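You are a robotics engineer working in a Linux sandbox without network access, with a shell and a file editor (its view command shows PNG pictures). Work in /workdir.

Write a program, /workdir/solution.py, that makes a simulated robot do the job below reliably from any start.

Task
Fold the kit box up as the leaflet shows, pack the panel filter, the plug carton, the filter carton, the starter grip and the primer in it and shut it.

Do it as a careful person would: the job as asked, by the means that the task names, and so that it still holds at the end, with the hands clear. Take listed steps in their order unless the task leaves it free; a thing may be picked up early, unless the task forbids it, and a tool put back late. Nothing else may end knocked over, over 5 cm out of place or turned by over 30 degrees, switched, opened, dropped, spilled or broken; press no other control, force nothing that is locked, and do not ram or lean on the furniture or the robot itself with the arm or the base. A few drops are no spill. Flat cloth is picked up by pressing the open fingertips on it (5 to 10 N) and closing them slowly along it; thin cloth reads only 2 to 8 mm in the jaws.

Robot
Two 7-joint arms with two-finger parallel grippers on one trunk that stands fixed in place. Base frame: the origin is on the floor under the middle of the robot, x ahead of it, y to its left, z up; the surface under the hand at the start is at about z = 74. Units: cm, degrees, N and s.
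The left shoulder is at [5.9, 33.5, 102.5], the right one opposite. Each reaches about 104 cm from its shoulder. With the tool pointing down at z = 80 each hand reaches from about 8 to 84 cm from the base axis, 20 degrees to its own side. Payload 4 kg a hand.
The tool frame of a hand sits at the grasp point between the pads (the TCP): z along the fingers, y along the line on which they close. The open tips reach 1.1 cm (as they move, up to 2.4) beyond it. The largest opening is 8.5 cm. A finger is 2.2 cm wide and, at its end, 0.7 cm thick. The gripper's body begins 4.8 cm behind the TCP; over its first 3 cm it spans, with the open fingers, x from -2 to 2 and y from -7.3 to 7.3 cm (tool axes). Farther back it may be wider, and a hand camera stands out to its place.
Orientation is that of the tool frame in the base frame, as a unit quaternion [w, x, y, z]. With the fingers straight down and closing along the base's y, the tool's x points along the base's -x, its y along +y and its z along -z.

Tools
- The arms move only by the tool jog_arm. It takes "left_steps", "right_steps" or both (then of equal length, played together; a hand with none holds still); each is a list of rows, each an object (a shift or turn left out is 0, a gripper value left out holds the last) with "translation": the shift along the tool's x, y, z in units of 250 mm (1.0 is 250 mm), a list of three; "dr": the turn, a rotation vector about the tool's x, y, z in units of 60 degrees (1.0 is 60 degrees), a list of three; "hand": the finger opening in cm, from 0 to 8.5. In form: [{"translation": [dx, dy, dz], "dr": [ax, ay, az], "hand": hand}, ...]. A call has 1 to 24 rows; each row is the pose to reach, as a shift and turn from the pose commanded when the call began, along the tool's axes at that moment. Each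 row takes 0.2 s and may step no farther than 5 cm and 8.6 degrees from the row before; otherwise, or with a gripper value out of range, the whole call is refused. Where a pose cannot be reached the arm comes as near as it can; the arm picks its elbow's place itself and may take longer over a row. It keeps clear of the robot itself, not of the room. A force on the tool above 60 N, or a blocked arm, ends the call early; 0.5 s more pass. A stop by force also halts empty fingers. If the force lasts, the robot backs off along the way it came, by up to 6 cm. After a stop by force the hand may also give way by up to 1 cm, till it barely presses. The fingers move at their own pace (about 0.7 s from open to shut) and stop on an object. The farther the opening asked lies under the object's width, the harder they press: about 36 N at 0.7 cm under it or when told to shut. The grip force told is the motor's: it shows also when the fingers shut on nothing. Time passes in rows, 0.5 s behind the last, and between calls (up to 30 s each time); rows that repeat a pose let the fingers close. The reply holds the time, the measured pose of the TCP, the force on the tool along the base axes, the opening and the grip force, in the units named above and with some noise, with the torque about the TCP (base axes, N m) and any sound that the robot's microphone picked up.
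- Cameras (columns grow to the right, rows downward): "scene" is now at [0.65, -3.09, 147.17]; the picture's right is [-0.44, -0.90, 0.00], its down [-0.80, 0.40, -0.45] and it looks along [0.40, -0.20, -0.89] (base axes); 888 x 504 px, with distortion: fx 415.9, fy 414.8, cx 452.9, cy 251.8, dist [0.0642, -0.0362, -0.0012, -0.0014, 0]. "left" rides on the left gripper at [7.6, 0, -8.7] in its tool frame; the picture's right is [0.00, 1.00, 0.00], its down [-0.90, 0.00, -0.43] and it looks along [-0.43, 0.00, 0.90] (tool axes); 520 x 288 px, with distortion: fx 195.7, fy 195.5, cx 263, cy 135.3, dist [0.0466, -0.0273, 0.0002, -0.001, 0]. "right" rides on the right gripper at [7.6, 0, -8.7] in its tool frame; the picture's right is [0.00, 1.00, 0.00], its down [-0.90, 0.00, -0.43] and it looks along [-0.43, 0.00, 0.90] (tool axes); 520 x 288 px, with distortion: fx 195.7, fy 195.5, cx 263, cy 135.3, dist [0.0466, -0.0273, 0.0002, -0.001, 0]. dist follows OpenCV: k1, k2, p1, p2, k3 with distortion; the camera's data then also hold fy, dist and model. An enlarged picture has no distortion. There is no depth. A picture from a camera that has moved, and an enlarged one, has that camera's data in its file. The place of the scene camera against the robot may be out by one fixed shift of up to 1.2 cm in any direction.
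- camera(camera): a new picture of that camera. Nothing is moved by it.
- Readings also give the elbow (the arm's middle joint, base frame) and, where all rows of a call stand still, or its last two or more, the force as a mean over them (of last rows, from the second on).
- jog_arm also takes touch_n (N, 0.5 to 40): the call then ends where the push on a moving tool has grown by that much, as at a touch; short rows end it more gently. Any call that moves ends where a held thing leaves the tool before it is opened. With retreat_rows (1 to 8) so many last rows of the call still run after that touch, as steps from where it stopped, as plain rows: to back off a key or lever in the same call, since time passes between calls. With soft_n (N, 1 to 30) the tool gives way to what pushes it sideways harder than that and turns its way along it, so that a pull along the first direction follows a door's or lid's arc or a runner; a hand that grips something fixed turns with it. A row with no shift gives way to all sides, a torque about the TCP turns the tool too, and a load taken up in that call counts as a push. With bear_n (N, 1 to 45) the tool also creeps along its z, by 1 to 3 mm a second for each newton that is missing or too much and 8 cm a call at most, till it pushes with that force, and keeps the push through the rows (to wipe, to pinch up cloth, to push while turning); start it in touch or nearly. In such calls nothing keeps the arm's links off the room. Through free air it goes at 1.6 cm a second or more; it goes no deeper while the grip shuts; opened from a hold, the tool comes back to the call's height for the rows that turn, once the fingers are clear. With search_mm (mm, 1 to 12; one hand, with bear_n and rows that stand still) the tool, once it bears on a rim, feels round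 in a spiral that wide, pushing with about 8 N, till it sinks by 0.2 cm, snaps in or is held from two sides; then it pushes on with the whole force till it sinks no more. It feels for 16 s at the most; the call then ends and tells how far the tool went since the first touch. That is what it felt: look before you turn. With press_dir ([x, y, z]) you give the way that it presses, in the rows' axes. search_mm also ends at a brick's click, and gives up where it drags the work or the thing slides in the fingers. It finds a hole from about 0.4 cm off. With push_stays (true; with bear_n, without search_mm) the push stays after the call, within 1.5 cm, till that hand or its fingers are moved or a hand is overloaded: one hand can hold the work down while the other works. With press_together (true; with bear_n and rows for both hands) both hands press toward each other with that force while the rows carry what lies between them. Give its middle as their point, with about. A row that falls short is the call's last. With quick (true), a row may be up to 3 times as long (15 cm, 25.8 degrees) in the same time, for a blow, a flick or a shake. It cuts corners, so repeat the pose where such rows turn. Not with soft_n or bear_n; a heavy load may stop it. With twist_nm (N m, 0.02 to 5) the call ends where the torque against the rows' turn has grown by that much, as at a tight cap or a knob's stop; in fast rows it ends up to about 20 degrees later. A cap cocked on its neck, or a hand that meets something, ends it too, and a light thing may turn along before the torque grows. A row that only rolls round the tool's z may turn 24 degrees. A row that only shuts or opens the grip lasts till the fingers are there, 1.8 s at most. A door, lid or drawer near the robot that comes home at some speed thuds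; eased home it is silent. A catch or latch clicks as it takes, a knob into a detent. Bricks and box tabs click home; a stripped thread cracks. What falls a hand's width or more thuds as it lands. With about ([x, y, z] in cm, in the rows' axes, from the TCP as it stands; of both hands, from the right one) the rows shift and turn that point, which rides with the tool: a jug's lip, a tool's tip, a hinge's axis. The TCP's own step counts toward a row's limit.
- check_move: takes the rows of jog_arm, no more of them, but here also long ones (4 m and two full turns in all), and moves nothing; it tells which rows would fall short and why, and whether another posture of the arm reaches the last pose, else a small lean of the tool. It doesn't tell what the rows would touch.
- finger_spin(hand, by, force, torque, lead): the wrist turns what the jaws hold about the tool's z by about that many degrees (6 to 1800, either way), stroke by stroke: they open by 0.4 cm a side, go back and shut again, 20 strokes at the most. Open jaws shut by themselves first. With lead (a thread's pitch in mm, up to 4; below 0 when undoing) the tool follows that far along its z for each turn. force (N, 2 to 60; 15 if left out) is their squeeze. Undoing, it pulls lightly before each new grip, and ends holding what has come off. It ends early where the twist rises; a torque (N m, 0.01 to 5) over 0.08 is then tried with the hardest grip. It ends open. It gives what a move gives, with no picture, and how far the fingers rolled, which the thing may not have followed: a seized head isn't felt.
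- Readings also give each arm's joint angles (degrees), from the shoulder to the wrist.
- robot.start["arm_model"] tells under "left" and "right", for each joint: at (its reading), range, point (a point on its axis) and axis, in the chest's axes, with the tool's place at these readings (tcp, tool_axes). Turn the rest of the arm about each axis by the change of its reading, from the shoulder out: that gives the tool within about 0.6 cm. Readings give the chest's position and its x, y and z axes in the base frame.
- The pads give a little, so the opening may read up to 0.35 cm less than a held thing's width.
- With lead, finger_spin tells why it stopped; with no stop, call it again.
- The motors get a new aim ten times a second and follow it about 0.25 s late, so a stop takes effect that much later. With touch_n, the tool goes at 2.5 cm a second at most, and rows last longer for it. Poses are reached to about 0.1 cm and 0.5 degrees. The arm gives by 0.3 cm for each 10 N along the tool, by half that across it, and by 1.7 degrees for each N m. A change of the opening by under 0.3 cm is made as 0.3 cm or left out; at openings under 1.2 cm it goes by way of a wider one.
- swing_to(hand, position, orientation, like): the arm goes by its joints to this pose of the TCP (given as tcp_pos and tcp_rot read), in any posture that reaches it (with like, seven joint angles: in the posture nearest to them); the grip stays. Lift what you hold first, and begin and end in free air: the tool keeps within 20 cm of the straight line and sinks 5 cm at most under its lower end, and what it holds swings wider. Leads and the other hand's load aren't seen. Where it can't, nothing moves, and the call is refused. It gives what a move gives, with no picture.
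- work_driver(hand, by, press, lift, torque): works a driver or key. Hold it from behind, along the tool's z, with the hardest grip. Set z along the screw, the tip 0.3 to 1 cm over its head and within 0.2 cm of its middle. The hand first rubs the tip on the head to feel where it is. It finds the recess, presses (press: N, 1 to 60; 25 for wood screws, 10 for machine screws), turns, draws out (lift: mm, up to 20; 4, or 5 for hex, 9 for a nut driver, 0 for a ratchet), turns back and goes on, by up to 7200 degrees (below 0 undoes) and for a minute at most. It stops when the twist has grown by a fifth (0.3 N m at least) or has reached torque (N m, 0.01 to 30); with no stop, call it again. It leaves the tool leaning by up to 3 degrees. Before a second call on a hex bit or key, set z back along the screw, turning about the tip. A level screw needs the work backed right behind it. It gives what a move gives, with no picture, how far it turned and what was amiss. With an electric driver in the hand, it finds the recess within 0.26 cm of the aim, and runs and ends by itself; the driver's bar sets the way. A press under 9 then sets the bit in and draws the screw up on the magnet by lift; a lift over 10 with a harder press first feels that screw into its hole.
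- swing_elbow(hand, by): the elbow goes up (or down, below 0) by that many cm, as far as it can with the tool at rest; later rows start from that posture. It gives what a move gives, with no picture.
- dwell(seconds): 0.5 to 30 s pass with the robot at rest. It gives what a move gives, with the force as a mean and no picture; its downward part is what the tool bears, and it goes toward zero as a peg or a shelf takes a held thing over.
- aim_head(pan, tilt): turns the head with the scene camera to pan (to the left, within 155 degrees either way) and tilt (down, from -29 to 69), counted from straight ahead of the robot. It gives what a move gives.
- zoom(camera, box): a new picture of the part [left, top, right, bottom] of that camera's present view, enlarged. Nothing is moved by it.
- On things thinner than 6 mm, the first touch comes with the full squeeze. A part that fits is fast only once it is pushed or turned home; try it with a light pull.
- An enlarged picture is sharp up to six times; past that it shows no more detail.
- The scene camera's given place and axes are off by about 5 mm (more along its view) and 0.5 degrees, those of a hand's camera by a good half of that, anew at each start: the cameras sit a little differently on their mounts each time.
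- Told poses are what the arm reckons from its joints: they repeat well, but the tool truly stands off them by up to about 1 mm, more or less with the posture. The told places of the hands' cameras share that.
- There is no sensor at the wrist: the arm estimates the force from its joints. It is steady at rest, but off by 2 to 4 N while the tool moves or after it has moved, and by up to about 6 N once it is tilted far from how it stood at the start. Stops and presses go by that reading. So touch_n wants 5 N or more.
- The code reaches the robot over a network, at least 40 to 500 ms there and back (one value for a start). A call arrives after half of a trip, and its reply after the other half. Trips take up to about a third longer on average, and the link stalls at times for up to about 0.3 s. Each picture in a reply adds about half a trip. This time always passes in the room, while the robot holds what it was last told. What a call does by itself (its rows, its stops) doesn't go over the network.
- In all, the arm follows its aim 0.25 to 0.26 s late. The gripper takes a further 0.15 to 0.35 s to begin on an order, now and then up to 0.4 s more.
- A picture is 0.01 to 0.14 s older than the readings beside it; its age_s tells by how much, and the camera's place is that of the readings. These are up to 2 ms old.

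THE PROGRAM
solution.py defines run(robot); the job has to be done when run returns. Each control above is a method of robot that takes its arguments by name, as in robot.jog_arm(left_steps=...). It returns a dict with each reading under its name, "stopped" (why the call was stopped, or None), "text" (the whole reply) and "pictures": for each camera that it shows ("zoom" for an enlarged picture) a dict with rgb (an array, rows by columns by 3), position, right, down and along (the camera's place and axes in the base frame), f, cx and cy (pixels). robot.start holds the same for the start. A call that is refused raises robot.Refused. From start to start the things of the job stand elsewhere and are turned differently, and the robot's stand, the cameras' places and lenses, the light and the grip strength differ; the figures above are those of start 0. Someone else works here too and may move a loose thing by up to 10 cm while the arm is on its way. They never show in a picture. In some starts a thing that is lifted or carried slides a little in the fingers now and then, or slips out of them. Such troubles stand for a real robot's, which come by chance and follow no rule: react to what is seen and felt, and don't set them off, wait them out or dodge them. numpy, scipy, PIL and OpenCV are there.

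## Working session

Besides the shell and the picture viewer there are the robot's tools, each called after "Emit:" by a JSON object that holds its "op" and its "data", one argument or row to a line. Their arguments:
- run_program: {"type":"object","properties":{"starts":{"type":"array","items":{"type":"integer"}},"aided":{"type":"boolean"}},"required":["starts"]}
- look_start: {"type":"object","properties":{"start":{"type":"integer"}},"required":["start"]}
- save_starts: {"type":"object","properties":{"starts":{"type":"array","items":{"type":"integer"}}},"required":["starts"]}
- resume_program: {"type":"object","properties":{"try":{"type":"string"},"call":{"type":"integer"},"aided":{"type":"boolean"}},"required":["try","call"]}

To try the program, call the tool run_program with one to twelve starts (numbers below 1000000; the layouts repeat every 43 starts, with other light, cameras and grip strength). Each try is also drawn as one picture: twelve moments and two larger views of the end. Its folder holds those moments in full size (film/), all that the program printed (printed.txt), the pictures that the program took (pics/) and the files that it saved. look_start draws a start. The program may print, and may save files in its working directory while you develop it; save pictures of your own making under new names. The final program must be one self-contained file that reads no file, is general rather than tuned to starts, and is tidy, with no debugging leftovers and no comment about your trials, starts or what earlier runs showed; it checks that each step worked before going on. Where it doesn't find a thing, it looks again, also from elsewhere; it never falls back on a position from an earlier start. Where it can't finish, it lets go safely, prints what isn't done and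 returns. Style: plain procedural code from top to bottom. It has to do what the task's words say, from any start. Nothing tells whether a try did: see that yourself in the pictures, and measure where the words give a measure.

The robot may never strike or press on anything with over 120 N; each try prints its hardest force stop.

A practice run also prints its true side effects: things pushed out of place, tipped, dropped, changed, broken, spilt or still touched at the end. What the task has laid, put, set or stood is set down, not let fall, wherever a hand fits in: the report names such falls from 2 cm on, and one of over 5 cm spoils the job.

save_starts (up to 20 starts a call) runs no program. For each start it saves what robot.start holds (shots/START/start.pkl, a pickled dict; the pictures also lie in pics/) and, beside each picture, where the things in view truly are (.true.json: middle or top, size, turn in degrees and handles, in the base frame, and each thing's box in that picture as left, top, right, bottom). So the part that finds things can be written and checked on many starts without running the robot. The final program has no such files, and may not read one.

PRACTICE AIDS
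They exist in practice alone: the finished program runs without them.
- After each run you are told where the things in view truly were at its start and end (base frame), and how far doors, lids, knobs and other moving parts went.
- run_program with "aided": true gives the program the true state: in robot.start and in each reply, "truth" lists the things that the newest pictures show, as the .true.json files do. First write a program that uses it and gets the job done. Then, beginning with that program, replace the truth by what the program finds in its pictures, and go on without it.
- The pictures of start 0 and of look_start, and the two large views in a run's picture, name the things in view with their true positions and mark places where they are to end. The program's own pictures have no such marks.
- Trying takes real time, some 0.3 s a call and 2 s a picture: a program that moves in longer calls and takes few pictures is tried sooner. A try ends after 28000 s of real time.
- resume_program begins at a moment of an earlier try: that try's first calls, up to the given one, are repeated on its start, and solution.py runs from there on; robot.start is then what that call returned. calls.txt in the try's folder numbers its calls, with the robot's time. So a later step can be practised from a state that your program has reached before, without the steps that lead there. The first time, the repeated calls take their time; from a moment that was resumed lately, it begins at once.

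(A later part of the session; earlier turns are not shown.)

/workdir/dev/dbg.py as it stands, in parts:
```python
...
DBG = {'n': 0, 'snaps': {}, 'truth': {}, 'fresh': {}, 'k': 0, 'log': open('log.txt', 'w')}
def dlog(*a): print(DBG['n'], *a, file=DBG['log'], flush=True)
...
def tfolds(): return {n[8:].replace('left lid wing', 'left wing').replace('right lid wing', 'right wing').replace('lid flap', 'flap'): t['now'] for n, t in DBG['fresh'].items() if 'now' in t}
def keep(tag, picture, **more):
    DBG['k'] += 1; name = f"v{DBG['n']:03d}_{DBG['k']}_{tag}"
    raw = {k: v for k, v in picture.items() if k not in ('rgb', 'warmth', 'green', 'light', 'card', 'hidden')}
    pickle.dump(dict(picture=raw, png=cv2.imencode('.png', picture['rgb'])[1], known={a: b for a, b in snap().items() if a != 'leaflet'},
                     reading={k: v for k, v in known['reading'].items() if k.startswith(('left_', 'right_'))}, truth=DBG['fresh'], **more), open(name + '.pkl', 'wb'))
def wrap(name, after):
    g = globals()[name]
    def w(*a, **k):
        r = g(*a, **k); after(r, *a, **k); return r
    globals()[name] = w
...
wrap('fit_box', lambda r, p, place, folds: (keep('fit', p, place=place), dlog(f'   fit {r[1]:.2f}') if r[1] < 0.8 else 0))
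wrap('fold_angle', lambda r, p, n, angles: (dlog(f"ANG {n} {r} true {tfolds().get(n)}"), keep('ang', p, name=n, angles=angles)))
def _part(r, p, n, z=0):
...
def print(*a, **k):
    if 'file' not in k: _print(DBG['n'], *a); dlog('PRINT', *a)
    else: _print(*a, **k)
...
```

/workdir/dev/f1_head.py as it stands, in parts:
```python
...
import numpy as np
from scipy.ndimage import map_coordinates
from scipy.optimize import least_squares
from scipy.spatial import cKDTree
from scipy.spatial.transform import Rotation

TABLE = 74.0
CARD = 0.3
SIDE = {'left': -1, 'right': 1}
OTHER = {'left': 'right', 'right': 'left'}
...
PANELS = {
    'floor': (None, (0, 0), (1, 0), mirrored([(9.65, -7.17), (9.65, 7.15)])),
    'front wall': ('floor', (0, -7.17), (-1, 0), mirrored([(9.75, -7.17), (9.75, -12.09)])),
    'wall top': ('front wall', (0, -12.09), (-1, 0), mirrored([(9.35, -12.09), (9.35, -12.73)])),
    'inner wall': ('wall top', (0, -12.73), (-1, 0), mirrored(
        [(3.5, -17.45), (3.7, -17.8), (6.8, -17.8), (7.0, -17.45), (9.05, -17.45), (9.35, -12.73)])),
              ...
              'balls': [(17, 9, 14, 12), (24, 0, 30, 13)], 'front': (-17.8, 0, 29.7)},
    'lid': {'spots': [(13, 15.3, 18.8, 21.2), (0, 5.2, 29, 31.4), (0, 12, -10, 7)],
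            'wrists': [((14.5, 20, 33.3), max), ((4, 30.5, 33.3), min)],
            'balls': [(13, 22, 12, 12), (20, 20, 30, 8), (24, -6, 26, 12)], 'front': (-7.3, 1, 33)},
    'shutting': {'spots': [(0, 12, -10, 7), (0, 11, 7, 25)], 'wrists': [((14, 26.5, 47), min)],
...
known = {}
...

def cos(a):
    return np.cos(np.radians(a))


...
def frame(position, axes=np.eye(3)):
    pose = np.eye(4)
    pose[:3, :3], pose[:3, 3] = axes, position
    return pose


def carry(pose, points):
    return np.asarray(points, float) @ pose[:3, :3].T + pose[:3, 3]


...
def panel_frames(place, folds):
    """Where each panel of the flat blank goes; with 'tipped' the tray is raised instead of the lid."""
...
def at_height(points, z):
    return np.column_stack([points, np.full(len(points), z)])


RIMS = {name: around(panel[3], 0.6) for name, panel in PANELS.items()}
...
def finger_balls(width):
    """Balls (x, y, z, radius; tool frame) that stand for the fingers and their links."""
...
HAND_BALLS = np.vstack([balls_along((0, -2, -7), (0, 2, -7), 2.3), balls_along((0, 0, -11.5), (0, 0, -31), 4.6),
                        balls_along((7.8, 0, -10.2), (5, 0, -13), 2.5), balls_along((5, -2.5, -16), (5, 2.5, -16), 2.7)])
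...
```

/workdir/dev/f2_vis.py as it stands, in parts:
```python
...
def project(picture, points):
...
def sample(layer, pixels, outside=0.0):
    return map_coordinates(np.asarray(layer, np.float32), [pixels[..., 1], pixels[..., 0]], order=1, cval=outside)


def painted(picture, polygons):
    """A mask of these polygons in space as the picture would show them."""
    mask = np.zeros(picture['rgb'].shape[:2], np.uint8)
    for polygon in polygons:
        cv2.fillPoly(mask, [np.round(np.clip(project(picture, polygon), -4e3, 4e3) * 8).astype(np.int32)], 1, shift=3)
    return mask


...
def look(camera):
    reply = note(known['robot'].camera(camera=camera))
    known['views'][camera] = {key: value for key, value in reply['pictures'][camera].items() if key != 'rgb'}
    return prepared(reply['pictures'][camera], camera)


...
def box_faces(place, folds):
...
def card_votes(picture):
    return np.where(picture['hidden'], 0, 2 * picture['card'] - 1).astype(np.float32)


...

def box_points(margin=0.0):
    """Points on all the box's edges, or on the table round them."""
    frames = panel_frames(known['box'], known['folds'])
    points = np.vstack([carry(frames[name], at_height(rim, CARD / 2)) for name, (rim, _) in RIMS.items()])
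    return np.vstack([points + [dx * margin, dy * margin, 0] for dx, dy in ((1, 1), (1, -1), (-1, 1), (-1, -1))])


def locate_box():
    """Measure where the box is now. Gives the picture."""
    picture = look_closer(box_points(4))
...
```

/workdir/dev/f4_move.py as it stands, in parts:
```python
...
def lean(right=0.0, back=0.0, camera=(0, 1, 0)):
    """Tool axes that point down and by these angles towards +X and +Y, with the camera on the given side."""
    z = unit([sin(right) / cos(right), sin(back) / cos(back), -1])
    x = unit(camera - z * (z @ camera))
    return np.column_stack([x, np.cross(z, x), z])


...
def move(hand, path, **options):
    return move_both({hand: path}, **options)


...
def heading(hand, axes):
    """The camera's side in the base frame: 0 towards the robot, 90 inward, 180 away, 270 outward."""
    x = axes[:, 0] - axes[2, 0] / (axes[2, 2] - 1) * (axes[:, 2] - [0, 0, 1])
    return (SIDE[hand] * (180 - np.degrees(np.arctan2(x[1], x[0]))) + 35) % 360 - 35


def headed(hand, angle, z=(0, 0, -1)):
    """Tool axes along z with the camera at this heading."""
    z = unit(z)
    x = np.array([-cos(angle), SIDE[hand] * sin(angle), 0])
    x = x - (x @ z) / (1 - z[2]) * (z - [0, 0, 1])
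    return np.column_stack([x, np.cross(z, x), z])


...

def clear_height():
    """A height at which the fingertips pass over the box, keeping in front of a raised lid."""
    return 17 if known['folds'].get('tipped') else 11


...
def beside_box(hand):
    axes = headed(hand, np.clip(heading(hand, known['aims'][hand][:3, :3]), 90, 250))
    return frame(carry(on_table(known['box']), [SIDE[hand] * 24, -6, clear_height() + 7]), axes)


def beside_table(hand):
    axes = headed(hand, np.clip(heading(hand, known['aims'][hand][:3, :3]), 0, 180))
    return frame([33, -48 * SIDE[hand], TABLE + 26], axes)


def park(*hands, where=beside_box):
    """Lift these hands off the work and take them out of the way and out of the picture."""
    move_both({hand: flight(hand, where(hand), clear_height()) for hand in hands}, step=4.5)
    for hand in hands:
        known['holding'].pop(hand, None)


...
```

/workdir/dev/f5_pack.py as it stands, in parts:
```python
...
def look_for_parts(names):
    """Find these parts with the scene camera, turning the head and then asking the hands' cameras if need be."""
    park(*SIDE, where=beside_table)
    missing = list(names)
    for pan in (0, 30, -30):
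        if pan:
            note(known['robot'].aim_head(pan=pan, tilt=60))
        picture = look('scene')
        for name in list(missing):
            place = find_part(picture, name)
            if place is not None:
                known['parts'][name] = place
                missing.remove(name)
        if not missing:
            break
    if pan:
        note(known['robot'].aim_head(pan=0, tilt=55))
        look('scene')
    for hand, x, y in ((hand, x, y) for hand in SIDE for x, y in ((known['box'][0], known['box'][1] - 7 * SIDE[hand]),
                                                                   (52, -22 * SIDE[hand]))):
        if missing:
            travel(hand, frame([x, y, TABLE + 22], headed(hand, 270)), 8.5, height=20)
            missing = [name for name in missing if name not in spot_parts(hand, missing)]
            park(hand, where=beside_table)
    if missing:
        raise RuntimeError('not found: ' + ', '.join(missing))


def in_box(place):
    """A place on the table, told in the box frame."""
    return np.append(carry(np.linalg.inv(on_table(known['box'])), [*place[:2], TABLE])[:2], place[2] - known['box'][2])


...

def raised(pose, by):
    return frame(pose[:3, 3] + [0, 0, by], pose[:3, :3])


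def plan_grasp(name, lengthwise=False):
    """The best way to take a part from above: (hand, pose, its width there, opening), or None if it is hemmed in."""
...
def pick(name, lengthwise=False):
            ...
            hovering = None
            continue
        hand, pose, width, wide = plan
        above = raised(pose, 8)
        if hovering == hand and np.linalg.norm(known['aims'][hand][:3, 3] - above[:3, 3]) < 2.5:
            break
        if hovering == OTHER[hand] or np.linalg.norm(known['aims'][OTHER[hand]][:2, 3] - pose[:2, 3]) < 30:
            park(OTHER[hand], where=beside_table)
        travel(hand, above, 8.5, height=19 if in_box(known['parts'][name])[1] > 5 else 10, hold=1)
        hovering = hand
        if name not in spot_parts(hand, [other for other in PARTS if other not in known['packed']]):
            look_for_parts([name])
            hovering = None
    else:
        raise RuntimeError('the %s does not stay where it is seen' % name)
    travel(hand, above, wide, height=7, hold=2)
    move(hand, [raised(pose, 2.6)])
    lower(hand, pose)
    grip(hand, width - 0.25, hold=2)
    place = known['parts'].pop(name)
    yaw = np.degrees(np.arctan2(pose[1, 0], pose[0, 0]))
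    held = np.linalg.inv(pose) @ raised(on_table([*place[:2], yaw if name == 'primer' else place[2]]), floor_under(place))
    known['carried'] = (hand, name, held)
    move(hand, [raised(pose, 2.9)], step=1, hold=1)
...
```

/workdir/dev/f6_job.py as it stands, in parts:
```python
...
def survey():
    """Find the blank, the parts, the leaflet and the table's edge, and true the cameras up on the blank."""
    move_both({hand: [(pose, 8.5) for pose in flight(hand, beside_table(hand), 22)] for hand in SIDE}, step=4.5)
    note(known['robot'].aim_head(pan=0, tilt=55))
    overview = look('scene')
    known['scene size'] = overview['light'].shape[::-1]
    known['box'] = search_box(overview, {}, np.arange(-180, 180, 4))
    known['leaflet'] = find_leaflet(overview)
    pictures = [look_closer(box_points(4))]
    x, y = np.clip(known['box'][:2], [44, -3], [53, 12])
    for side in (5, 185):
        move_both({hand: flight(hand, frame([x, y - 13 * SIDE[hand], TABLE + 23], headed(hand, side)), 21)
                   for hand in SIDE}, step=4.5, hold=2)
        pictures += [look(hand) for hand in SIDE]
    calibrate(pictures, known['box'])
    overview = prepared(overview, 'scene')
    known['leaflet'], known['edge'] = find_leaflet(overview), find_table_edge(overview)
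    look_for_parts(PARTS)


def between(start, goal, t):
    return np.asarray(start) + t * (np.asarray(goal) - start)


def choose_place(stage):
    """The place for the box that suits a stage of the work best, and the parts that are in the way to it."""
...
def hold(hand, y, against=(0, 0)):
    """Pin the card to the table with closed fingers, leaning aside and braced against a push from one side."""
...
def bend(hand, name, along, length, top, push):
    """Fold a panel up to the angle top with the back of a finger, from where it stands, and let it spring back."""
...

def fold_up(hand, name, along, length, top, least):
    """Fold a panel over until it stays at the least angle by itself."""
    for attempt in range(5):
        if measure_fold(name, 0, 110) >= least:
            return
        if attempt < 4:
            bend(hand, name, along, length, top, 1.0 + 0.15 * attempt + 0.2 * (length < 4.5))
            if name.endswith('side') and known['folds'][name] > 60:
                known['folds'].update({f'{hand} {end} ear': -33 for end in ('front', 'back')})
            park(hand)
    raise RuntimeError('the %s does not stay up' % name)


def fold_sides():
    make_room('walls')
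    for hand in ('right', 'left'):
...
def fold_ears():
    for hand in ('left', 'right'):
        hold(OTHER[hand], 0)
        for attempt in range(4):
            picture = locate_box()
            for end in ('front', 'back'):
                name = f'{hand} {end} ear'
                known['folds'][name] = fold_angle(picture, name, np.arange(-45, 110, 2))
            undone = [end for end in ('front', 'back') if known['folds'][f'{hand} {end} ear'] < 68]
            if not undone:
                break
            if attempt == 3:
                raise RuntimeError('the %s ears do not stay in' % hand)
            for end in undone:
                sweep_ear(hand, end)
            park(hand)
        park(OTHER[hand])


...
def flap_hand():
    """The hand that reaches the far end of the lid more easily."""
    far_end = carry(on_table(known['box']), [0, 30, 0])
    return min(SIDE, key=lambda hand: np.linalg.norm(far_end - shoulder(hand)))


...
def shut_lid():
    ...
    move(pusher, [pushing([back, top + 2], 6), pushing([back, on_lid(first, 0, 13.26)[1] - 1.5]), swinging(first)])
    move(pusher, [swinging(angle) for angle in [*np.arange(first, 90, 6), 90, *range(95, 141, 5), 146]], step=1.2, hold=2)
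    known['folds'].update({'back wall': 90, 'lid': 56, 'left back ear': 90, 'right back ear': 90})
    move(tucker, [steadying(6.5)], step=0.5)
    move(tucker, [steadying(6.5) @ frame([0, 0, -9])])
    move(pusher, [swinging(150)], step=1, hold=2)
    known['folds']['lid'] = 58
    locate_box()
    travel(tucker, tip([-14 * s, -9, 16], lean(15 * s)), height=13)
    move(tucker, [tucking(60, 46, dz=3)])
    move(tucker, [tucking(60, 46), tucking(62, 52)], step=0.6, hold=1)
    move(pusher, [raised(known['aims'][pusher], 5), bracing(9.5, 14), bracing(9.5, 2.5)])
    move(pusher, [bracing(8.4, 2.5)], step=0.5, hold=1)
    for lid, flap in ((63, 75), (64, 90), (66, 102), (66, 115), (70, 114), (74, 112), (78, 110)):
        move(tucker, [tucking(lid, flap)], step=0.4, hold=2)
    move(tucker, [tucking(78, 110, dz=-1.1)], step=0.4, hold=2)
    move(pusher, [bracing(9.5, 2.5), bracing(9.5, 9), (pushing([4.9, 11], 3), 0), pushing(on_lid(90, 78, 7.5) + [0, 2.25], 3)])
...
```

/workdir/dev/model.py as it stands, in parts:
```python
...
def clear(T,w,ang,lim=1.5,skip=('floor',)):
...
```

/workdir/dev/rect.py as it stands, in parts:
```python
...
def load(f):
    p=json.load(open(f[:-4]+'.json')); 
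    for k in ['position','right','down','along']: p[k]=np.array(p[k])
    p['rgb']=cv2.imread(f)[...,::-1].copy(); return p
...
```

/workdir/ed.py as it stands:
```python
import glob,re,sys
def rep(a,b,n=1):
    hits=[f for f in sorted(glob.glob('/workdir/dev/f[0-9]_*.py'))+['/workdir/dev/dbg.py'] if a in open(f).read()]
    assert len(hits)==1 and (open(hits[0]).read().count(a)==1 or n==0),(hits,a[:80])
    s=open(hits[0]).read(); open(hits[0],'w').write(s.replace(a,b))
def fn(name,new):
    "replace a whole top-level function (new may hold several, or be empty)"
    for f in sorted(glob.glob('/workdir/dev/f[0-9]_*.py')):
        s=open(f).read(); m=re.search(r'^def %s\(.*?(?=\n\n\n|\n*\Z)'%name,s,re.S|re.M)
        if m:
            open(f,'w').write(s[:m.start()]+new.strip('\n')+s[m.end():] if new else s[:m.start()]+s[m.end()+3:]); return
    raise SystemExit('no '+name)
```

```bash
cd /workdir; ./lg 040 146
```

```text
146    . make_room/slide_box l[-0.1, -0.1, 2.9] F[-1, 1, -0] w5.97/0
147    . slide_box/lower l[-0, -0.1, 0.6] F[-1, 1, -0] w5.97/0
148    . make_room/slide_box l[0.8, -8.1, 0.3] F[-1, 5, 10] w6.12/3
149   TXT stopped in row 4 (left hand): the held thing left the tool; the commanded pose is now the measured one
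149    . make_room/slide_box l[0, -0.2, 0.8] F[-1, 0, -2] w5.97/0
150    . slide_box/park l[-24, -6.1, 16.2] F[-1, -1, -0] w5.97/0
151 LOC [44.5, -0.1, -98] err[0, -0, -0] yaw-0 | ls=89 lfe=90 lbe=81 wt=79 iw=100 fw=90 rbe=81
152    . hold/travel r[2.5, 20.1, 9.9] F[-1, 0, -3] w0/33
153 LOC [44.5, -0.2, -98] err[0, -0.1, -0] yaw0 | rbe=81 lbe=81 ls=89 rs=89
154    . fold_back_wall/hold r[2.5, 20.1, 1.5] F[-1, -1, -3] w0/34
155    . fold_back_wall/hold r[2.4, 20, 0.9] F[1, -3, 9] w0/32
156    . fold_back_wall/hold r[2.4, 20, 0.8] F[2, -1, 18] w0/32
157    . fold_back_wall/hold r[2.4, 20, 0.9] F[0, 4, 19] w0/32
158    . tip_tray/travel l[-1.9, -10, 7.7] F[-1, 0, -0] w0/34 r[2.4, 20, 0.9] F[0, 4, 19] w0/32
159    . fold_back_wall/tip_tray l[-2, -10, 3.7] F[-1, 1, -0] w0/34 r[2.4, 20, 0.9] F[0, 4, 19] w0/32
160    . tip_tray/lower l[-2, -10, 1.7] F[-2, -0, 0] w0/34 r[2.4, 20, 0.9] F[0, 4, 19] w0/32
161    . fold_back_wall/tip_tray l[-2.1, 1, 13.3] F[-2, -4, 7] w0/34 r[2.5, 20.1, 0.8] F[-1, 6, 19] w0/32
162    . fold_back_wall/tip_tray l[-2, 8.3, 14.6] F[-3, -3, 10] w0/32 r[2.5, 20.1, 0.8] F[-1, 6, 19] w0/32
163    . fold_back_wall/tip_tray l[-2.1, -6, 11.9] F[-2, 1, -0] w0/34 r[2.5, 20.1, 0.8] F[-0, 5, 19] w0/31
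164    . fold_back_wall/park l[-24, -6.1, 21.6] F[-1, 0, 0] w0/34 r[2.5, 20.1, 0.8] F[-0, 5, 19] w0/32
165 LOC [44.7, -0.1, -98.2] err[-0, -0.1, -0] yaw-0.2 | bw=36 rbe=84 lbe=84 rs=89 ls=89
165 ANG back wall 36 true 36.2
165 === STEP 5 fold the wings and the flap t=342
166 LOC [44.7, -0.1, -98.2] err[-0, -0.1, -0] yaw-0.2 | bw=36 rbe=84 lbe=84 rs=89 ls=89
166 ANG left wing 0 true 0
167    . bend/travel l[-14.5, 20, 7.1] F[-1, 1, 1] w0/34 r[2.5, 19.9, 0.8] F[-0, 5, 19] w0/32
168    . fold_up/bend l[-14.5, 19.9, 3] F[-1, -1, 1] w0/34 r[2.5, 19.9, 0.8] F[-0, 5, 19] w0/32
169    . bend/lower l[-14.5, 19.9, 0.9] F[-1, -0, 0] w0/33 r[2.5, 19.9, 0.8] F[-1, 5, 19] w0/32
170    . fold_up/bend l[-14.5, 20, 1] F[-1, -1, 0] w0/34 r[2.5, 19.9, 0.8] F[-0, 5, 19] w0/32
171    . fold_up/bend l[-14.5, 20, 0] F[-1, -0, 4] w0/34 r[2.5, 19.9, 0.8] F[-0, 5, 19] w0/32
172    . fold_up/bend l[-12.9, 20, 2.5] F[-12, -2, 3] w0/34 r[2.5, 19.9, 0.8] F[0, 5, 19] w0/32
173    . fold_up/bend l[-6.5, 20.1, 0.8] F[-1, 1, 3] w0/34 r[2.5, 19.9, 0.8] F[0, 5, 19] w0/32
174    . fold_up/bend l[-11.4, 19.9, 6.8] F[-1, -1, 0] w0/33 r[2.5, 19.9, 0.8] F[0, 5, 19] w0/32
175    . fold_up/park l[-24, -6, 21.6] F[-1, 0, -1] w0/34 r[2.5, 19.9, 0.8] F[-0, 6, 19] w0/32
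176 LOC [44.7, -0.2, -98.2] err[0, -0.1, -0] yaw-0.2 | bw=36 rbe=84 lw=91 lbe=84 rs=89 ls=89
176 ANG left wing 92 true 91
177    . hold/travel l[-2.6, 20, 9.9] F[-1, 1, -1] w0/34 r[2.5, 19.9, 0.8] F[-0, 6, 19] w0/32
178 LOC [44.7, -0.2, -98.1] err[0, -0.1, -0] yaw-0.1 | bw=36 lw=91 rbe=84 lbe=84 rs=89 ls=89
179    . fold_wings_and_flap/hold l[-2.5, 19.9, 1.5] F[-1, -2, 0] w0/33 r[2.5, 19.9, 0.8] F[-0, 6, 19] w0/31
180    . fold_wings_and_flap/hold l[-2.4, 20, 0.8] F[-4, -5, 10] w0/32 r[2.5, 19.9, 0.8] F[-0, 6, 19] w0/32
181    . fold_wings_and_flap/hold l[-2.4, 20, 0.8] F[-7, -8, 23] w0/32 r[2.5, 19.9, 0.8] F[-1, 6, 18] w0/32
182    . fold_wings_and_flap/hold l[-2.4, 20, 0.8] F[-4, 0, 21] w0/32 r[2.5, 19.9, 0.8] F[-0, 6, 19] w0/33
183    . fold_wings_and_flap/park l[-2.4, 20, 0.8] F[-4, 0, 21] w0/32 r[24, -6, 21.6] F[-2, 2, -1] w0/33
184 LOC [44.6, -0.2, -98.3] err[-0, -0.1, -0] yaw-0.3 | lw=91 bw=36 lbe=84 rbe=84 ls=89 rs=89
184 ANG right wing 4 true 0.1
185    . bend/travel l[-2.5, 20.1, 0.8] F[-4, 0, 22] w0/32 r[14.5, 20.1, 7] F[-2, 0, -0] w0/34
186    . fold_up/bend l[-2.5, 20.1, 0.8] F[-4, 0, 21] w0/32 r[14.5, 20, 3.3] F[-1, 0, -2] w0/34
187    . bend/lower l[-2.5, 20.1, 0.8] F[-4, 0, 22] w0/32 r[14.5, 20, 1.2] F[-1, 2, -2] w0/34
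188    . fold_up/bend l[-2.4, 20.1, 0.8] F[-4, 0, 22] w0/32 r[14.5, 20, 1.2] F[-1, 2, -2] w0/34
189    . fold_up/bend l[-2.4, 20.1, 0.8] F[-4, 0, 22] w0/32 r[14.6, 20, 0.1] F[-1, 1, -2] w0/34
190    . fold_up/bend l[-2.4, 20.1, 0.8] F[-4, 0, 21] w0/32 r[12.8, 20.1, 2.5] F[10, -1, 3] w0/33
191    . fold_up/bend l[-2.5, 20.1, 0.8] F[-4, 0, 21] w0/32 r[6.6, 20.1, 0.8] F[-2, 1, 1] w0/33
192    . fold_up/bend l[-2.4, 20.1, 0.8] F[-4, 0, 21] w0/32 r[11.3, 20.1, 6.9] F[-1, 0, -2] w0/34
193    . fold_up/park l[-2.4, 20.1, 0.8] F[-4, 0, 21] w0/32 r[24, -6, 21.5] F[-1, -1, -3] w0/34
194 LOC [44.6, -0.2, -98.3] err[-0.1, -0.1, -0] yaw-0.3 | lw=91 bw=36 lbe=84 rw=90 rbe=84 ls=89 rs=89
194 ANG right wing 90 true 89.7
195 LOC [44.6, -0.2, -98.3] err[-0.1, -0.1, -0] yaw-0.3 | lw=91 bw=36 lbe=84 rw=90 rbe=84 ls=89 rs=89
195 ANG flap 88 true 0.1
196    . fold_wings_and_flap/park l[-24.1, -6.1, 21.7] F[-0, 1, -1] w0/34
196 === STEP 6 set the tray down t=414
197 LOC [44.6, -0.2, -98.3] err[-0.1, -0.1, -0] yaw-0.3 | lfe=90 rs=89 ls=89 wt=79 fw=90 iw=100 rbe=84 lbe=84 rw=90
198    . lower_tray/travel l[-3, 0.1, 17.3] F[-1, -0, 0] w0/34
199    . set_tray_down/lower_tray l[-3, -6.9, 5.3] F[-2, 0, 3] w0/32
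200    . set_tray_down/lower_tray l[-3, -6.9, 10.3] F[-1, 1, -0] w0/34
201    . lower_tray/park l[-24, -6.1, 15.7] F[-0, -1, -0] w0/34
202 LOC [44.5, -0.1, -98.4] err[0, -0, 0.1] yaw-0.4 | ls=89 lfe=90 rs=89 lbe=84 wt=79 lw=91 iw=100 fw=90 rbe=84
202 ANG back wall 36 true None
203    . look_for_parts/park l[-45.9, -18.5, 23.7] F[-0, -0, -0] w0/34 r[49, -4.4, 23.5] F[1, -0, 1] w0/34
205 LOC [44.5, -0.1, -98.5] err[0, -0, 0.1] yaw-0.5 | 
205 PLACE [44.5, -0.1, -98.5] -> [46, 0, -95] [] edge 33.25
206    . slide_box/travel l[0.1, -0.1, 9] F[-2, 0, -1] w5.97/0
207 LOC [44.5, -0.1, -98.5] err[0, -0, 0.1] yaw-0.5 | wt=79 iw=100 fw=90 rs=89 lfe=90 ls=89 rbe=84 lbe=84 bw=36
208    . make_room/slide_box l[-0, -0.1, 3] F[-1, 0, -0] w5.97/0
209    . slide_box/lower l[-0, -0.1, 0.6] F[-1, -1, 0] w5.97/0
210    . make_room/slide_box l[-0.2, 1.9, 0.3] F[-1, -6, 14] w6.12/4
211   TXT stopped in row 4 (left hand): the held thing left the tool; the commanded pose is now the measured one
211    . make_room/slide_box l[0, 0.1, 0.7] F[-1, -1, -1] w5.97/0
212    . slide_box/park l[-24.1, -6, 16.2] F[-1, 0, -0] w5.97/0
213    fit 0.80
213 LOC [46.3, -0.3, -95.2] err[0, -0.1, 0.1] yaw-0.2 | ls=89 lfe=90 lbe=84 wt=79 lw=91 iw=100 fw=90 bw=34
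213 === STEP 7 pack the plug carton t=444
213 GRASP plug carton ('left', [40.7, 38, 77.1], 184, [0, 0, -1], 2.2, 4)
214    . pick/travel l[-37.6, -9.1, 10] F[-1, 0, -0] w8.51/0
215 GRASP plug carton ('left', [40.3, 37.7, 77.1], 183, [0, 0, -1], 2.2, 4)
216    . pick/travel l[-37.3, -9.4, 8.8] F[-1, 1, -0] w3.99/0
217    . pack/pick l[-37.3, -9.3, 3.4] F[-1, 0, 1] w3.99/0
218    . pick/lower l[-37.3, -9.4, 0.9] F[-2, -0, 1] w3.99/0
219    . pick/grip l[-37.3, -9.4, 0.7] F[-1, -0, 1] w2.2/8
220    . pack/pick l[-37.3, -9.3, 3.6] F[-2, 0, -2] w2.2/8
221 HELD plug carton True [0.2, 0.1, -0] 0
222    fit 0.80
222 LOC [46.3, -0.3, -95.2] err[-0, -0.1, 0.1] yaw-0.2 | ls=89 lbe=84 wt=79 fw=90 iw=100 lw=91 bw=34
223    . put/carry_to l[-3.9, 3.7, 6.8] F[-2, 1, 0] w2.2/9
224 HELD plug carton True [0.2, 0.1, -0] 1
225    . pack/put l[-3.9, 3.6, 4] F[-0, 0, 1] w2.2/8
226    . pack/put l[-3.9, 3.6, 1] F[-1, -0, 3] w2.17/9
227    . put/grip l[-3.9, 3.6, 0.9] F[-1, 1, 1] w2.85/0
228    . pack/put l[-3.9, 3.6, 13.3] F[-2, -0, -0] w8.47/0
230    . pack/park l[-24, -6, 17] F[-1, -0, -1] w8.47/0
230 PACKED plug carton True [-3.8, 3.6, 180.1]
230 === STEP 8 pack the starter grip t=473
230 GRASP starter grip ('right', [46.9, -21.6, 77], 62, [0, 0, -1], 3.2, 5)
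231    . pick/travel r[21.2, 2.5, 10] F[-3, -1, -1] w8.51/0
232 PART starter grip right z0 err 0.27 -5.2 tilt 0
232 GRASP starter grip ('right', [47.2, -21.5, 77], 65, [0, 0, -1], 3.2, 5)
233    . pick/travel r[21, 2.9, 9] F[-1, -1, -0] w5.05/0
234    . pack/pick r[21.1, 2.8, 3.7] F[-1, -1, -3] w5.05/0
235    . pick/lower r[21, 2.8, 1.1] F[-1, -2, -1] w5.05/0
236    . pick/grip r[21, 2.8, 0.8] F[-2, -1, -1] w3.19/20
237    . pack/pick r[21, 2.8, 3.7] F[-1, 0, -3] w3.19/20
238 HELD starter grip True [-0.2, 0, 0.1] 0
239    fit 0.80
239 LOC [46.3, -0.3, -95.1] err[-0, -0.1, 0.1] yaw-0.1 | rs=89 rbe=84 rfe=90 rw=90 ls=89 bw=34 wt=79 iw=100 fw=90
240    . put/carry_to r[4.4, 3.1, 6.8] F[-0, -1, -2] w3.19/20
241 HELD starter grip True [-0.2, -0.1, 0] 0
242    . pack/put r[4.3, 3.1, 4.1] F[-2, 0, -1] w3.19/20
243    . pack/put r[4.4, 3.1, 1.1] F[-2, -1, 2] w3.19/20
244    . put/grip r[4.4, 3.1, 1.1] F[-2, 1, 0] w3.91/0
245    . pack/put r[4.4, 3.1, 13.4] F[-2, -1, -2] w8.51/0
246 PART starter grip right z0 err 0.35 -1.5 tilt 0
246 PART starter grip right z0.3 err 0.25 -1.5 tilt 0
247    . pack/park r[24, -6.1, 17.1] F[1, 0, -2] w8.51/0
247 PACKED starter grip True [4.8, 3.1, 358.6]
247 === STEP 9 pack the panel filter t=503
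247 GRASP panel filter ('left', [47.6, 22.5, 76.8], 95, [0, 0, -1], 4.8, 6.6)
248    . pick/travel l[-22.8, -0.7, 9.8] F[-1, 0, -0] w8.47/0
249 GRASP panel filter ('left', [47.8, 22.7, 76.8], 95, [0, 0, -1], 4.8, 6.6)
250    . pick/travel l[-23, -0.5, 9.1] F[-0, -1, -0] w6.61/0
251    . pack/pick l[-23, -0.5, 3.7] F[-2, -0, 0] w6.61/0
252    . pick/lower l[-23, -0.5, 1.1] F[-2, 0, -1] w6.61/0
253    . pick/grip l[-23, -0.5, 0.7] F[-2, 0, -0] w4.79/19
254    . pack/pick l[-23, -0.5, 3.6] F[-1, 0, -1] w4.79/20
255 HELD panel filter True [0.1, 0, -0] 0
256    fit 0.78
256 LOC [46.3, -0.2, -95.2] err[0, -0, 0.1] yaw-0.2 | ls=89 lbe=84 lw=91 rs=89 wt=79 iw=100 fw=90 bw=34 rbe=84
257    . put/carry_to l[-4.6, -1.6, 6.7] F[-1, -1, -0] w4.79/20
258 HELD panel filter True [0.1, 0, -0.1] 0
259    . pack/put l[-4.6, -1.6, 4] F[-1, 2, -1] w4.79/20
260   TXT stopped in row 9 (left hand): the force on the tool changed by as much as was asked; the commanded pose now lies on the row's line, as far along as the tool got
260    . pack/put l[-4.6, -1.6, 1] F[-1, -0, 0] w4.79/20
261    . put/grip l[-4.6, -1.6, 1.1] F[-1, -0, 0] w5.51/0
262    . pack/put l[-4.5, -1.6, 13] F[-0, -1, -1] w8.51/0
263 PART panel filter left z0 err 0.37 -0.3 tilt 0
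263 PART panel filter left z0.3 err 0.27 -0.3 tilt 0
264    . pack/park l[-24, -6, 17.1] F[-1, -0, -0] w8.51/0
264 PACKED panel filter True [-4.5, -1.8, 89.8]
264 === STEP 10 pack the filter carton t=529
264 GRASP filter carton ('right', [60.2, -33, 77], 175, [0, 0, -1], 3, 4.8)
265    . pick/travel r[31.4, 16.7, 10] F[-0, -1, -1] w8.51/0
266 GRASP filter carton ('right', [59.9, -33, 77], 176, [0, 0, -1], 3, 4.8)
267    . pick/travel r[31.5, 16.5, 9] F[-1, -2, -3] w4.83/0
268    . pack/pick r[31.5, 16.6, 3.5] F[-0, 0, 0] w4.83/0
269    . pick/lower r[31.5, 16.5, 1] F[-1, -0, -1] w4.83/0
270    . pick/grip r[31.5, 16.5, 0.7] F[-1, -0, -1] w2.96/8
271    . pack/pick r[31.5, 16.5, 3.7] F[-1, -1, -1] w2.96/8
272 HELD filter carton True [0.2, -0, 0.1] 0
273    fit 0.76
273 LOC [46.3, -0.3, -95.2] err[0, -0.1, 0.1] yaw-0.2 | ls=89 rw=90 lbe=84 rbe=84 wt=79 rs=89 lw=91 iw=100
274    . put/carry_to r[5.3, -2, 6.7] F[-2, -0, -3] w2.96/8
275 HELD filter carton True [0.2, -0, 0] 0
276    . pack/put r[5.4, -2, 4] F[-0, -1, -2] w2.96/8
277    . pack/put r[5.3, -1.9, 1.1] F[-1, 1, 0] w2.96/8
278    . put/grip r[5.3, -2, 1] F[-3, 0, -0] w3.72/0
279    . pack/put r[5.4, -2, 13.3] F[-3, 0, -4] w8.47/0
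280 PART filter carton right z0 err 0.35 -0.2 tilt 0
280 PART filter carton right z0.3 err 0.27 -0.2 tilt 0
281    . pack/park r[24, -6, 17] F[-1, 0, -2] w8.47/0
281 PACKED filter carton True [5.4, -2, 90]
281 === STEP 11 pack the primer t=560
281 GRASP primer ('left', [54.1, 28.1, 76.9], 180, [0, 0, -1], 2.3, 4.1)
282    . pick/travel l[-28.9, 5.2, 9.9] F[-1, 0, -0] w8.51/0
283 GRASP primer ('left', [53.8, 28, 76.9], 179, [0, 0, -1], 2.3, 4.1)
284    . pick/travel l[-28.7, 4.9, 8.7] F[-1, 1, 0] w4.1/0
285    . pack/pick l[-28.8, 5, 3.4] F[0, 0, -0] w4.1/0
286    . pick/lower l[-28.8, 4.9, 0.7] F[-2, 0, -0] w4.1/0
287    . pick/grip l[-28.8, 4.9, 0.6] F[-2, 0, -0] w2.24/7
288    . pack/pick l[-28.8, 4.9, 3.5] F[-1, 0, 1] w2.24/8
289 HELD primer True [0.2, -0, 0] 0
290    fit 0.79
290 LOC [46.3, -0.3, -95.2] err[-0, -0.1, 0.1] yaw-0.2 | ls=89 rs=89 lbe=84 lw=91 rbe=84 wt=79 rw=90 iw=100 fw=90
291    . put/carry_to l[0.8, -1.7, 6.6] F[-0, 0, -0] w2.24/8
292 HELD primer True [0.3, -0, 0.1] 0
293    . pack/put l[0.8, -1.6, 3.9] F[-0, 0, 0] w2.24/7
294    . pack/put l[0.8, -1.7, 0.9] F[-1, 0, 2] w2.24/8
295    . put/grip l[0.9, -1.7, 0.8] F[-1, 1, -1] w3/0
296    . pack/put l[0.9, -1.6, 13.2] F[-2, 1, -1] w8.51/0
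298    . pack/park l[-23.9, -6, 17] F[-1, 0, -1] w8.51/0
298 PACKED primer True [1, -1.7, 97]
298 === STEP 12 shut the lid t=588
299    . shut_lid/park l[-23.9, -6, 17] F[-1, 0, -1] w8.51/0 r[24, -6, 17] F[-2, 1, -4] w8.47/0
300    fit 0.79
300 LOC [46.3, -0.3, -95.2] err[0, -0.1, 0.1] yaw-0.2 | ls=89 rs=89 rfe=90 lbe=84 rbe=84 wt=79 lw=91 iw=100 rw=90
301    . shut_lid/travel l[-6.5, -6.9, 11.4] F[-1, -1, -1] w0/24
302    . shut_lid/travel l[-6.5, -7, 10] F[-1, -0, -1] w0/23
303    fit 0.78
303 LOC [46.3, -0.2, -95.2] err[-0, -0, 0.1] yaw-0.2 | wt=79 ls=89 iw=100 fw=90 rfe=90 lbe=84 bw=34 rs=89 rbe=84
304    . s/shut_lid l[-6.5, -7, 6.8] F[-3, 0, -1] w0/24
305    . s/shut_lid l[-6.4, -6.9, 5.9] F[-3, -1, 23] w0/32
306    . shut_lid/travel r[18.1, 21.1, 16.3] F[-1, 1, -3] w0/34
307    . s/shut_lid r[0, 24.1, 7.1] F[-1, 2, -3] w0/34
308    . s/shut_lid r[0, 5.5, 15.9] F[-1, 1, -3] w0/34
309    . s/shut_lid r[0, 1.3, 10.2] F[0, -0, -2] w0/34
310    . s/shut_lid l[-6.5, -6.9, 6.5] F[-1, 0, -1] w0/24
311    . s/shut_lid l[-12.6, -9.7, 12.6] F[-2, -0, -1] w0/24
312    . s/shut_lid r[0, 1, 9.7] F[1, 0, -3] w0/34
313 LOC [46.3, -0.3, -95.1] err[0, -0.1, 0.1] yaw-0.1 | wt=79 iw=100 fw=90 rbe=82 rs=89 rfe=90 bw=25 lbe=82 lfe=90
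314    . shut_lid/travel l[-13.9, -9, 16] F[-1, -0, 1] w0/24
315    . s/shut_lid l[-3.9, -7.7, 14.3] F[-1, -0, -0] w0/24
316    . s/shut_lid l[-3.9, -7.8, 10.6] F[-1, 0, 0] w0/24
317    . s/shut_lid r[0.1, 9.6, 2.5] F[-2, 1, -3] w7.07/0
318    . s/shut_lid r[0.1, 8.4, 2.5] F[-2, 1, -2] w7.07/0
319    . s/shut_lid l[-3.9, -7.4, 9.7] F[-2, -1, -0] w0/24
320    . s/shut_lid l[-4, -7, 9] F[-1, 1, 0] w0/24
321    . s/shut_lid l[-4, -6.7, 8.4] F[-1, -0, 1] w0/24
322    . s/shut_lid l[-4, -6.2, 8.3] F[-1, 0, -0] w0/24
323    . s/shut_lid l[-4, -6.4, 7.4] F[-1, 1, 0] w0/23
324    . s/shut_lid l[-4, -6.5, 6.6] F[-1, 0, -0] w0/24
325    . s/shut_lid l[-3.9, -6.8, 5.7] F[-0, -0, -0] w0/23
326    . s/shut_lid l[-3.9, -6.6, 5.3] F[-4, -2, 15] w0/24
327    . s/shut_lid r[3.1, 1, 9] F[-1, 0, -2] w0/34
328    . s/shut_lid r[3, 0.9, 6.8] F[-2, 0, -3] w0/34
329    . s/shut_lid l[-4, -8.9, 5.9] F[-1, -0, -2] w0/24
330    . s/shut_lid r[3.1, 0.8, 5] F[-1, -1, -2] w0/34
331    . s/shut_lid r[3, 0.8, 7.5] F[-1, -0, -2] w0/34
332    . shut_lid/park l[-24, -6, 15.7] F[0, -0, 0] w0/24 r[24, -6, 15.6] F[-3, 0, -3] w0/34
333    fit 0.70
333 LOC [46.3, -0.3, -95] err[0, -0.1, 0.1] yaw-0 | ls=89 rs=89 lfe=90 rfe=90 lbe=82 rbe=82 wt=79 iw=100 fw=90
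333 ANG lid 0 true None
333 PRINT Trouble on the way to shut the lid: the lid does not stay shut.
334    . let_go/park l[-46.9, -17.6, 23.6] F[-1, 1, 0] w0/24
335    . let_go/park r[48.8, -9, 23.6] F[-2, 1, -1] w0/34
335 PRINT stopped by harness
335 PRINT end t=664
```

```bash
cd /workdir; python3 - <<'E'
from ed import *
fn('fold_angle','''
def fold_scores(picture, name, angles):
    """How well a panel at each of these angles explains the card's outline and its dark cut edges."""
    middle = carry(panel_frames(known['box'], known['folds'])[name], [*np.mean(PANELS[name][3], 0), 0])
    scale = picture['f'] / np.linalg.norm(middle - picture['eye'])
    size = 2 * round(0.35 * scale) + 1
    cuts = cv2.morphologyEx(picture['light'].astype(np.float32), cv2.MORPH_BLACKHAT, np.ones((size, size)))
    cuts = cv2.GaussianBlur(np.minimum(cuts, 0.5) * ~picture['hidden'] * (picture['card'] > 0.5), (0, 0), 0.1 * scale)
    votes = card_votes(picture)
    scores = []
    for angle in angles:
        folds = {**known['folds'], name: angle}
        rim = carry(panel_frames(known['box'], folds)[name], at_height(RIMS[name][0], CARD / 2))
        scores.append((votes * painted(picture, box_faces(known['box'], folds))).sum() / scale ** 2
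                      + 2 * sample(cuts, project(picture, rim)).sum())
    return np.array(scores)


def fold_angle(pictures, name, low, high):
    """How far a panel stands in these pictures; it is also remembered."""
    angles = np.arange(low, high + 1, 2)
    known['folds'][name] = float(angles[sum(fold_scores(picture, name, angles) for picture in pictures).argmax()])
    return known['folds'][name]
''')
fn('measure_fold','')
fn('fold_up','''
def fold_up(hand, name, along, length, top, least):
    """Fold a panel over until it stays at the least angle by itself."""
    locate_box()
    for attempt in range(4):
        if known['folds'].get(name, 0) < least:
            bend(hand, name, along, length, top, 1.0 + 0.15 * attempt + 0.2 * (length < 4.5))
            if name.endswith('side') and known['folds'].get(name, 0) > 60:
                known['folds'].update({f'{hand} {end} ear': -28 for end in ('front', 'back')})
            from_above = look(hand)
            park(hand)
            fold_angle([locate_box(), from_above], name, 0, 110)
    if known['folds'][name] < least:
        raise RuntimeError('the %s does not stay up' % name)
''')
rep("""                name = f'{hand} {end} ear'
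                known['folds'][name] = fold_angle(picture, name, np.arange(-45, 110, 2))
""","""                fold_angle([picture], f'{hand} {end} ear', -45, 110)
""")
import re
f='/workdir/dev/f6_job.py'; s=open(f).read(); s=re.sub(r"measure_fold\(","fold_angle([locate_box()], ",s); open(f,'w').write(s)
rep("""wrap('fold_angle', lambda r, p, n, angles: (dlog(f"ANG {n} {r} true {tfolds().get(n)}"), keep('ang', p, name=n, angles=angles)))""",
"""DBG['each'] = []
wrap('fold_scores', lambda r, p, n, angles: (DBG['each'].append(f"{p['camera']}:{angles[r.argmax()]}"), keep('ang', p, name=n, angles=angles)))
wrap('fold_angle', lambda r, ps, n, a, b: (dlog(f"ANG {n} {r} true {tfolds().get(n)}", *DBG['each']), DBG['each'].clear()))""")
E
tail -5 dev/f2_vis.py; ./mk from=040_start6:194:5 tries=1; python3 - <<'E'
import pickle
st=pickle.load(open('/workdir/runs/040_start6/states.pkl','rb')); k=pickle.loads(st['snaps'][194]); print(k['folds'],k['holding'])
E
```

```text
        raise RuntimeError('the box is not seen as it should be')
    known['box'] = place
    return picture


{'right side': 89, 'right front ear': 90, 'right back ear': 79.0, 'left side': 89, 'left front ear': 90, 'left back ear': 79.0, 'front wall': 90, 'inner wall': 90, 'wall top': 90, 'back wall': 36.0, 'tipped': True, 'left wing': 92.0, 'right wing': 90.0} {'left': 20}
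```

```bash
cd /workdir; python3 - <<'E'
from ed import *
fn('fold_wings_and_flap','''
def fold_wings_and_flap():
    last = flap_hand()
    for hand, name, along, top, least in ((OTHER[last], OTHER[last] + ' wing', 20, 175, 86),
                                          (last, last + ' wing', 20, 175, 86), (last, 'flap', 4 * SIDE[last], 86, 32)):
        if known['folds'].get(name, 0) < least:
            if OTHER[hand] not in known['holding']:
                hold(OTHER[hand], 20, against=(SIDE[hand], 0))
            if hand in known['holding']:
                park(hand)
            fold_up(hand, name, along, 4.13, top, least)
    park(OTHER[last])
''')
E
./mk from=040_start6:194:5 tries=1
```

```text
(no output)
```

Emit:
{"op": "resume_program", "data": {
  "try": "040_start6",
  "call": 194,
  "aided": true
}}

```text
start 6: the program ran to its end; ended at 424 s after 4 calls; force stops 0; side effects: none; picture: runs/041_start6/film.png
truly, at the start (base frame, cm): kit box middle [52.3, 0.2, 74.1], turned -94.0 degrees; panel filter middle [47.8, 22.6, 75.0], turned 95.0 degrees; kit box inside top [52.5, 0.2, 74.3], turned -94.0 degrees; plug carton middle [40.5, 37.8, 75.1], turned 4.0 degrees; filter carton middle [60.1, -32.9, 75.1], turned 4.0 degrees; starter grip middle [47.1, -21.7, 74.9], turned -60.0 degrees; primer middle [54.0, 28.0, 75.1], turned 152.0 degrees; kit box right side middle [51.4, -11.9, 74.1], turned to 0.0 degrees (shut 90.0, open 0.0); kit box right front ear middle [41.7, -11.1, 74.1], turned to -0.0 degrees (shut 90.0, open 0.0); kit box left front ear middle [43.5, 13.0, 74.1], turned to -0.0 degrees (shut 90.0, open 0.0); kit box right back ear middle [61.0, -12.6, 74.1], turned to 0.0 degrees (shut 90.0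, open 0.0); kit box left side middle [53.2, 12.3, 74.1], turned to 0.0 degrees (shut 90.0, open 0.0); kit box left back ear middle [62.7, 11.6, 74.1], turned to 0.0 degrees (shut 90.0, open 0.0); kit box right lid wing middle [70.5, -12.2, 74.1], turned to 0.0 degrees (shut 90.0, open 0.0); kit box front wall middle [42.7, 0.9, 74.1], turned to -0.0 degrees (shut 90.0, open 0.0); kit box back wall middle [61.9, -0.5, 74.1], turned to -0.0 degrees (shut 90.0, open 0.0)
truly, at the end (base frame, cm): kit box middle [46.0, -0.3, 78.4], turned -98.0 degrees; panel filter middle [47.8, 22.6, 75.0], turned 95.0 degrees; kit box inside top [46.2, -0.3, 78.4], turned -98.0 degrees; plug carton middle [40.5, 37.8, 75.1], turned 4.0 degrees; filter carton middle [60.1, -32.9, 75.1], turned 4.0 degrees; starter grip middle [47.1, -21.7, 74.9], turned -60.0 degrees; primer middle [54.0, 28.0, 75.1], turned 152.0 degrees; kit box right side middle [46.0, -10.1, 80.4], turned to 88.6 degrees (shut 90.0, open 0.0); kit box left front ear middle [43.0, 7.0, 84.4], turned to 89.7 degrees (shut 90.0, open 0.0)
truly, parts that move: kit box right side turns from 90 (shut) to 0 (open) degrees: 0 at the start, 0 to 88.9 on the way, 88.6 at the end; kit box right front ear turns from 90 (shut) to 0 (open) degrees: -0 at the start, -0 to -0 on the way, -0 at the end; kit box left front ear turns from 90 (shut) to 0 (open) degrees: -0 at the start, -0 to 90.3 on the way, 89.7 at the end; kit box right back ear turns from 90 (shut) to 0 (open) degrees: 0 at the start, 0 to 90.1 on the way, 83.9 at the end; kit box left side turns from 90 (shut) to 0 (open) degrees: 0 at the start, 0 to 88.9 on the way, 88.6 at the end; kit box left back ear turns from 90 (shut) to 0 (open) degrees: 0 at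 the start, 0 to 83.9 on the way, 83.9 at the end; kit box right lid wing turns from 90 (shut) to 0 (open) degrees: 0 at the start, 0 to 169.7 on the way, 89.7 at the end; kit box front wall turns from 90 (shut) to 0 (open) degrees: -0 at the start, -0 to 89.9 on the way, 89.5 at the end
196 Trouble on the way to fold the wings and the flap: a pose is out of reach.
198 stopped by harness
198 end t=424
```

```bash
cd /workdir; ./lg 041 194 216; n=$(grep 'STEP 12' runs/041*/log.txt | cut -d' ' -f1); ./lg 041 $n
```

```text
194 === STEP 5 fold the wings and the flap t=410
195 LOC [44.6, -0.2, -98.3] err[-0.1, -0.1, -0] yaw-0.3 | lw=91 bw=36 lbe=84 rw=90 rbe=84 ls=89 rs=89
196   TXT right hand out of reach, approached as far as the arm can: row 14 (row 14: joint 4 at its end (1 is at the shoulder); short by 2.2 cm and 5 degrees)
196    . bend/travel l[-2.5, 20.1, 0.8] F[-4, 0, 22] w0/32 r[5.1, 28.7, 16.8] F[-1, -0, -1] w0/34
196 PRINT Trouble on the way to fold the wings and the flap: a pose is out of reach.
197    . let_go/park l[-2.5, 20.1, 0.8] F[-4, 0, 21] w0/32 r[48.9, -4.7, 23.6] F[-3, 1, -1] w0/34
198    . let_go/park l[-45.8, -18.7, 23] F[0, 1, 0] w0/34
198 PRINT stopped by harness
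198 PRINT end t=424
194 === STEP 5 fold the wings and the flap t=410
195 LOC [44.6, -0.2, -98.3] err[-0.1, -0.1, -0] yaw-0.3 | lw=91 bw=36 lbe=84 rw=90 rbe=84 ls=89 rs=89
196   TXT right hand out of reach, approached as far as the arm can: row 14 (row 14: joint 4 at its end (1 is at the shoulder); short by 2.2 cm and 5 degrees)
196 PRINT Trouble on the way to fold the wings and the flap: a pose is out of reach.
198 PRINT stopped by harness
198 PRINT end t=424
```

```bash
cd /workdir; python3 - <<'E'
from ed import *
rep("from scipy.spatial import cKDTree\n","from scipy.spatial import cKDTree\nfrom scipy.spatial.distance import cdist\n")
fn('box_points','''
def box_points(margin=0.0):
    """Points all over the box, and as far round it as the margin."""
    frames = panel_frames(known['box'], known['folds'])
    points = np.vstack([carry(frames[name], at_height(between(rim.mean(0), rim[::skip], size), CARD / 2))
                        for name, (rim, _) in RIMS.items() for size, skip in ((1, 1), (0.66, 3), (0.33, 6))])
    shifts = {(dx, dy, 0) for dx in (-margin, margin) for dy in (-margin, margin)}
    return np.vstack([points + shift for shift in shifts])
''')
fn('between','')
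rep("def cos(a):",'''def between(start, goal, t):
    return np.asarray(start) + t * (np.asarray(goal) - start)


def cos(a):''')
fn('raised','')
rep("def carry(pose, points):",'''def raised(pose, by):
    return frame(pose[:3, 3] + [0, 0, by], pose[:3, :3])


def carry(pose, points):''')
fn('flight','''
def headroom(pose, things):
    """How far a hand in this pose has to rise to pass over these points."""
    balls = np.vstack([finger_balls(0), finger_balls(8.5), HAND_BALLS])
    centres, radii = carry(pose, balls[:, :3]), balls[:, 3:] + 1.5
    below = cdist(centres[:, :2], things[:, :2]) < radii
    return np.max(below * (things[:, 2] + radii - centres[:, 2:]), initial=0)


def flight(hand, goal, height=9):
    """A path up to at least this height above the table, across and over the box, and down to the goal.

    The hand turns the way that does not wind the wrist up, at the end that is farther from the leaflet.
    """
    start = known['aims'][hand]
    ends = np.array([[*pose[:2, 3], max(pose[2, 3], TABLE + height)] for pose in (start, goal)])
    first, last = (heading(hand, pose[:3, :3]) for pose in (start, goal))
    room = cKDTree(known['leaflet']).query(ends)[0]
    turning = [0, 1] if room.min() > 18 else [0.5, 1] if room[0] < room[1] else [0, 0.5]
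    count = max(2, int(np.linalg.norm(ends[1] - ends[0]) / 4) + 1, int(abs(last - first) / 7.5) + 1)
    path = []
    for t in np.arange(count + 1) / count:
        u = np.interp(t, turning, [0, 1])
        path.append(frame(between(*ends, t), headed(hand, between(first, last, u), between(start[:3, 2], goal[:3, 2], u))))
    things = box_points()[::2] if 'box' in known else np.zeros((0, 3))
    rises = maximum_filter1d([headroom(pose, things) for pose in path], 3)
    return [raised(pose, rise) for pose, rise in zip(path, rises)] + [goal]
''')
rep("from scipy.ndimage import map_coordinates","from scipy.ndimage import map_coordinates, maximum_filter1d")
fn('clear_height','')
fn('travel','''
def travel(hand, goal, width=None, height=9, hold=0):
    path = flight(hand, goal, height)
    move(hand, path[:1] + [(pose, width) for pose in path[1:]], step=4.5, hold=hold)
''')
rep("clear_height() + 7]","18]")
rep("flight(hand, where(hand), clear_height())","flight(hand, where(hand), 11)")
rep("travel(hand, above, 8.5, height=19 if in_box(known['parts'][name])[1] > 5 else 10, hold=1)","travel(hand, above, 8.5, hold=1)")
rep("travel(hand, above, wide, height=7, hold=2)","travel(hand, above, wide, hold=2)")
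rep("headed(hand, 270)), 8.5, height=20)","headed(hand, 270)), 8.5, height=22)")
rep("flight(hand, beside_table(hand), 22)]","flight(hand, beside_table(hand), 24)]")
rep("headed(hand, side)), 21)","headed(hand, side)), 23)")
rep("lean(15 * s)), height=13)","lean(15 * s)), height=15)")
rep("""'wrists': [((14.5, 20, 33.3), max), ((4, 30.5, 33.3), min)],""","""'wrists': [((14.5, 20, 38), max), ((1.5, 30.5, 38), min)],""")
rep("'front': (-7.3, 1, 33)}","'front': (-7.3, -2, 33)}")
rep("(0, 5.2, 29, 31.4)","(0, 2.7, 29, 31.4)")
rep("'flap', 4 * SIDE[last]","'flap', 1.5 * SIDE[last]")
E
./mk from=038_start6:140:4 tries=1
```

```text
(no output)
```

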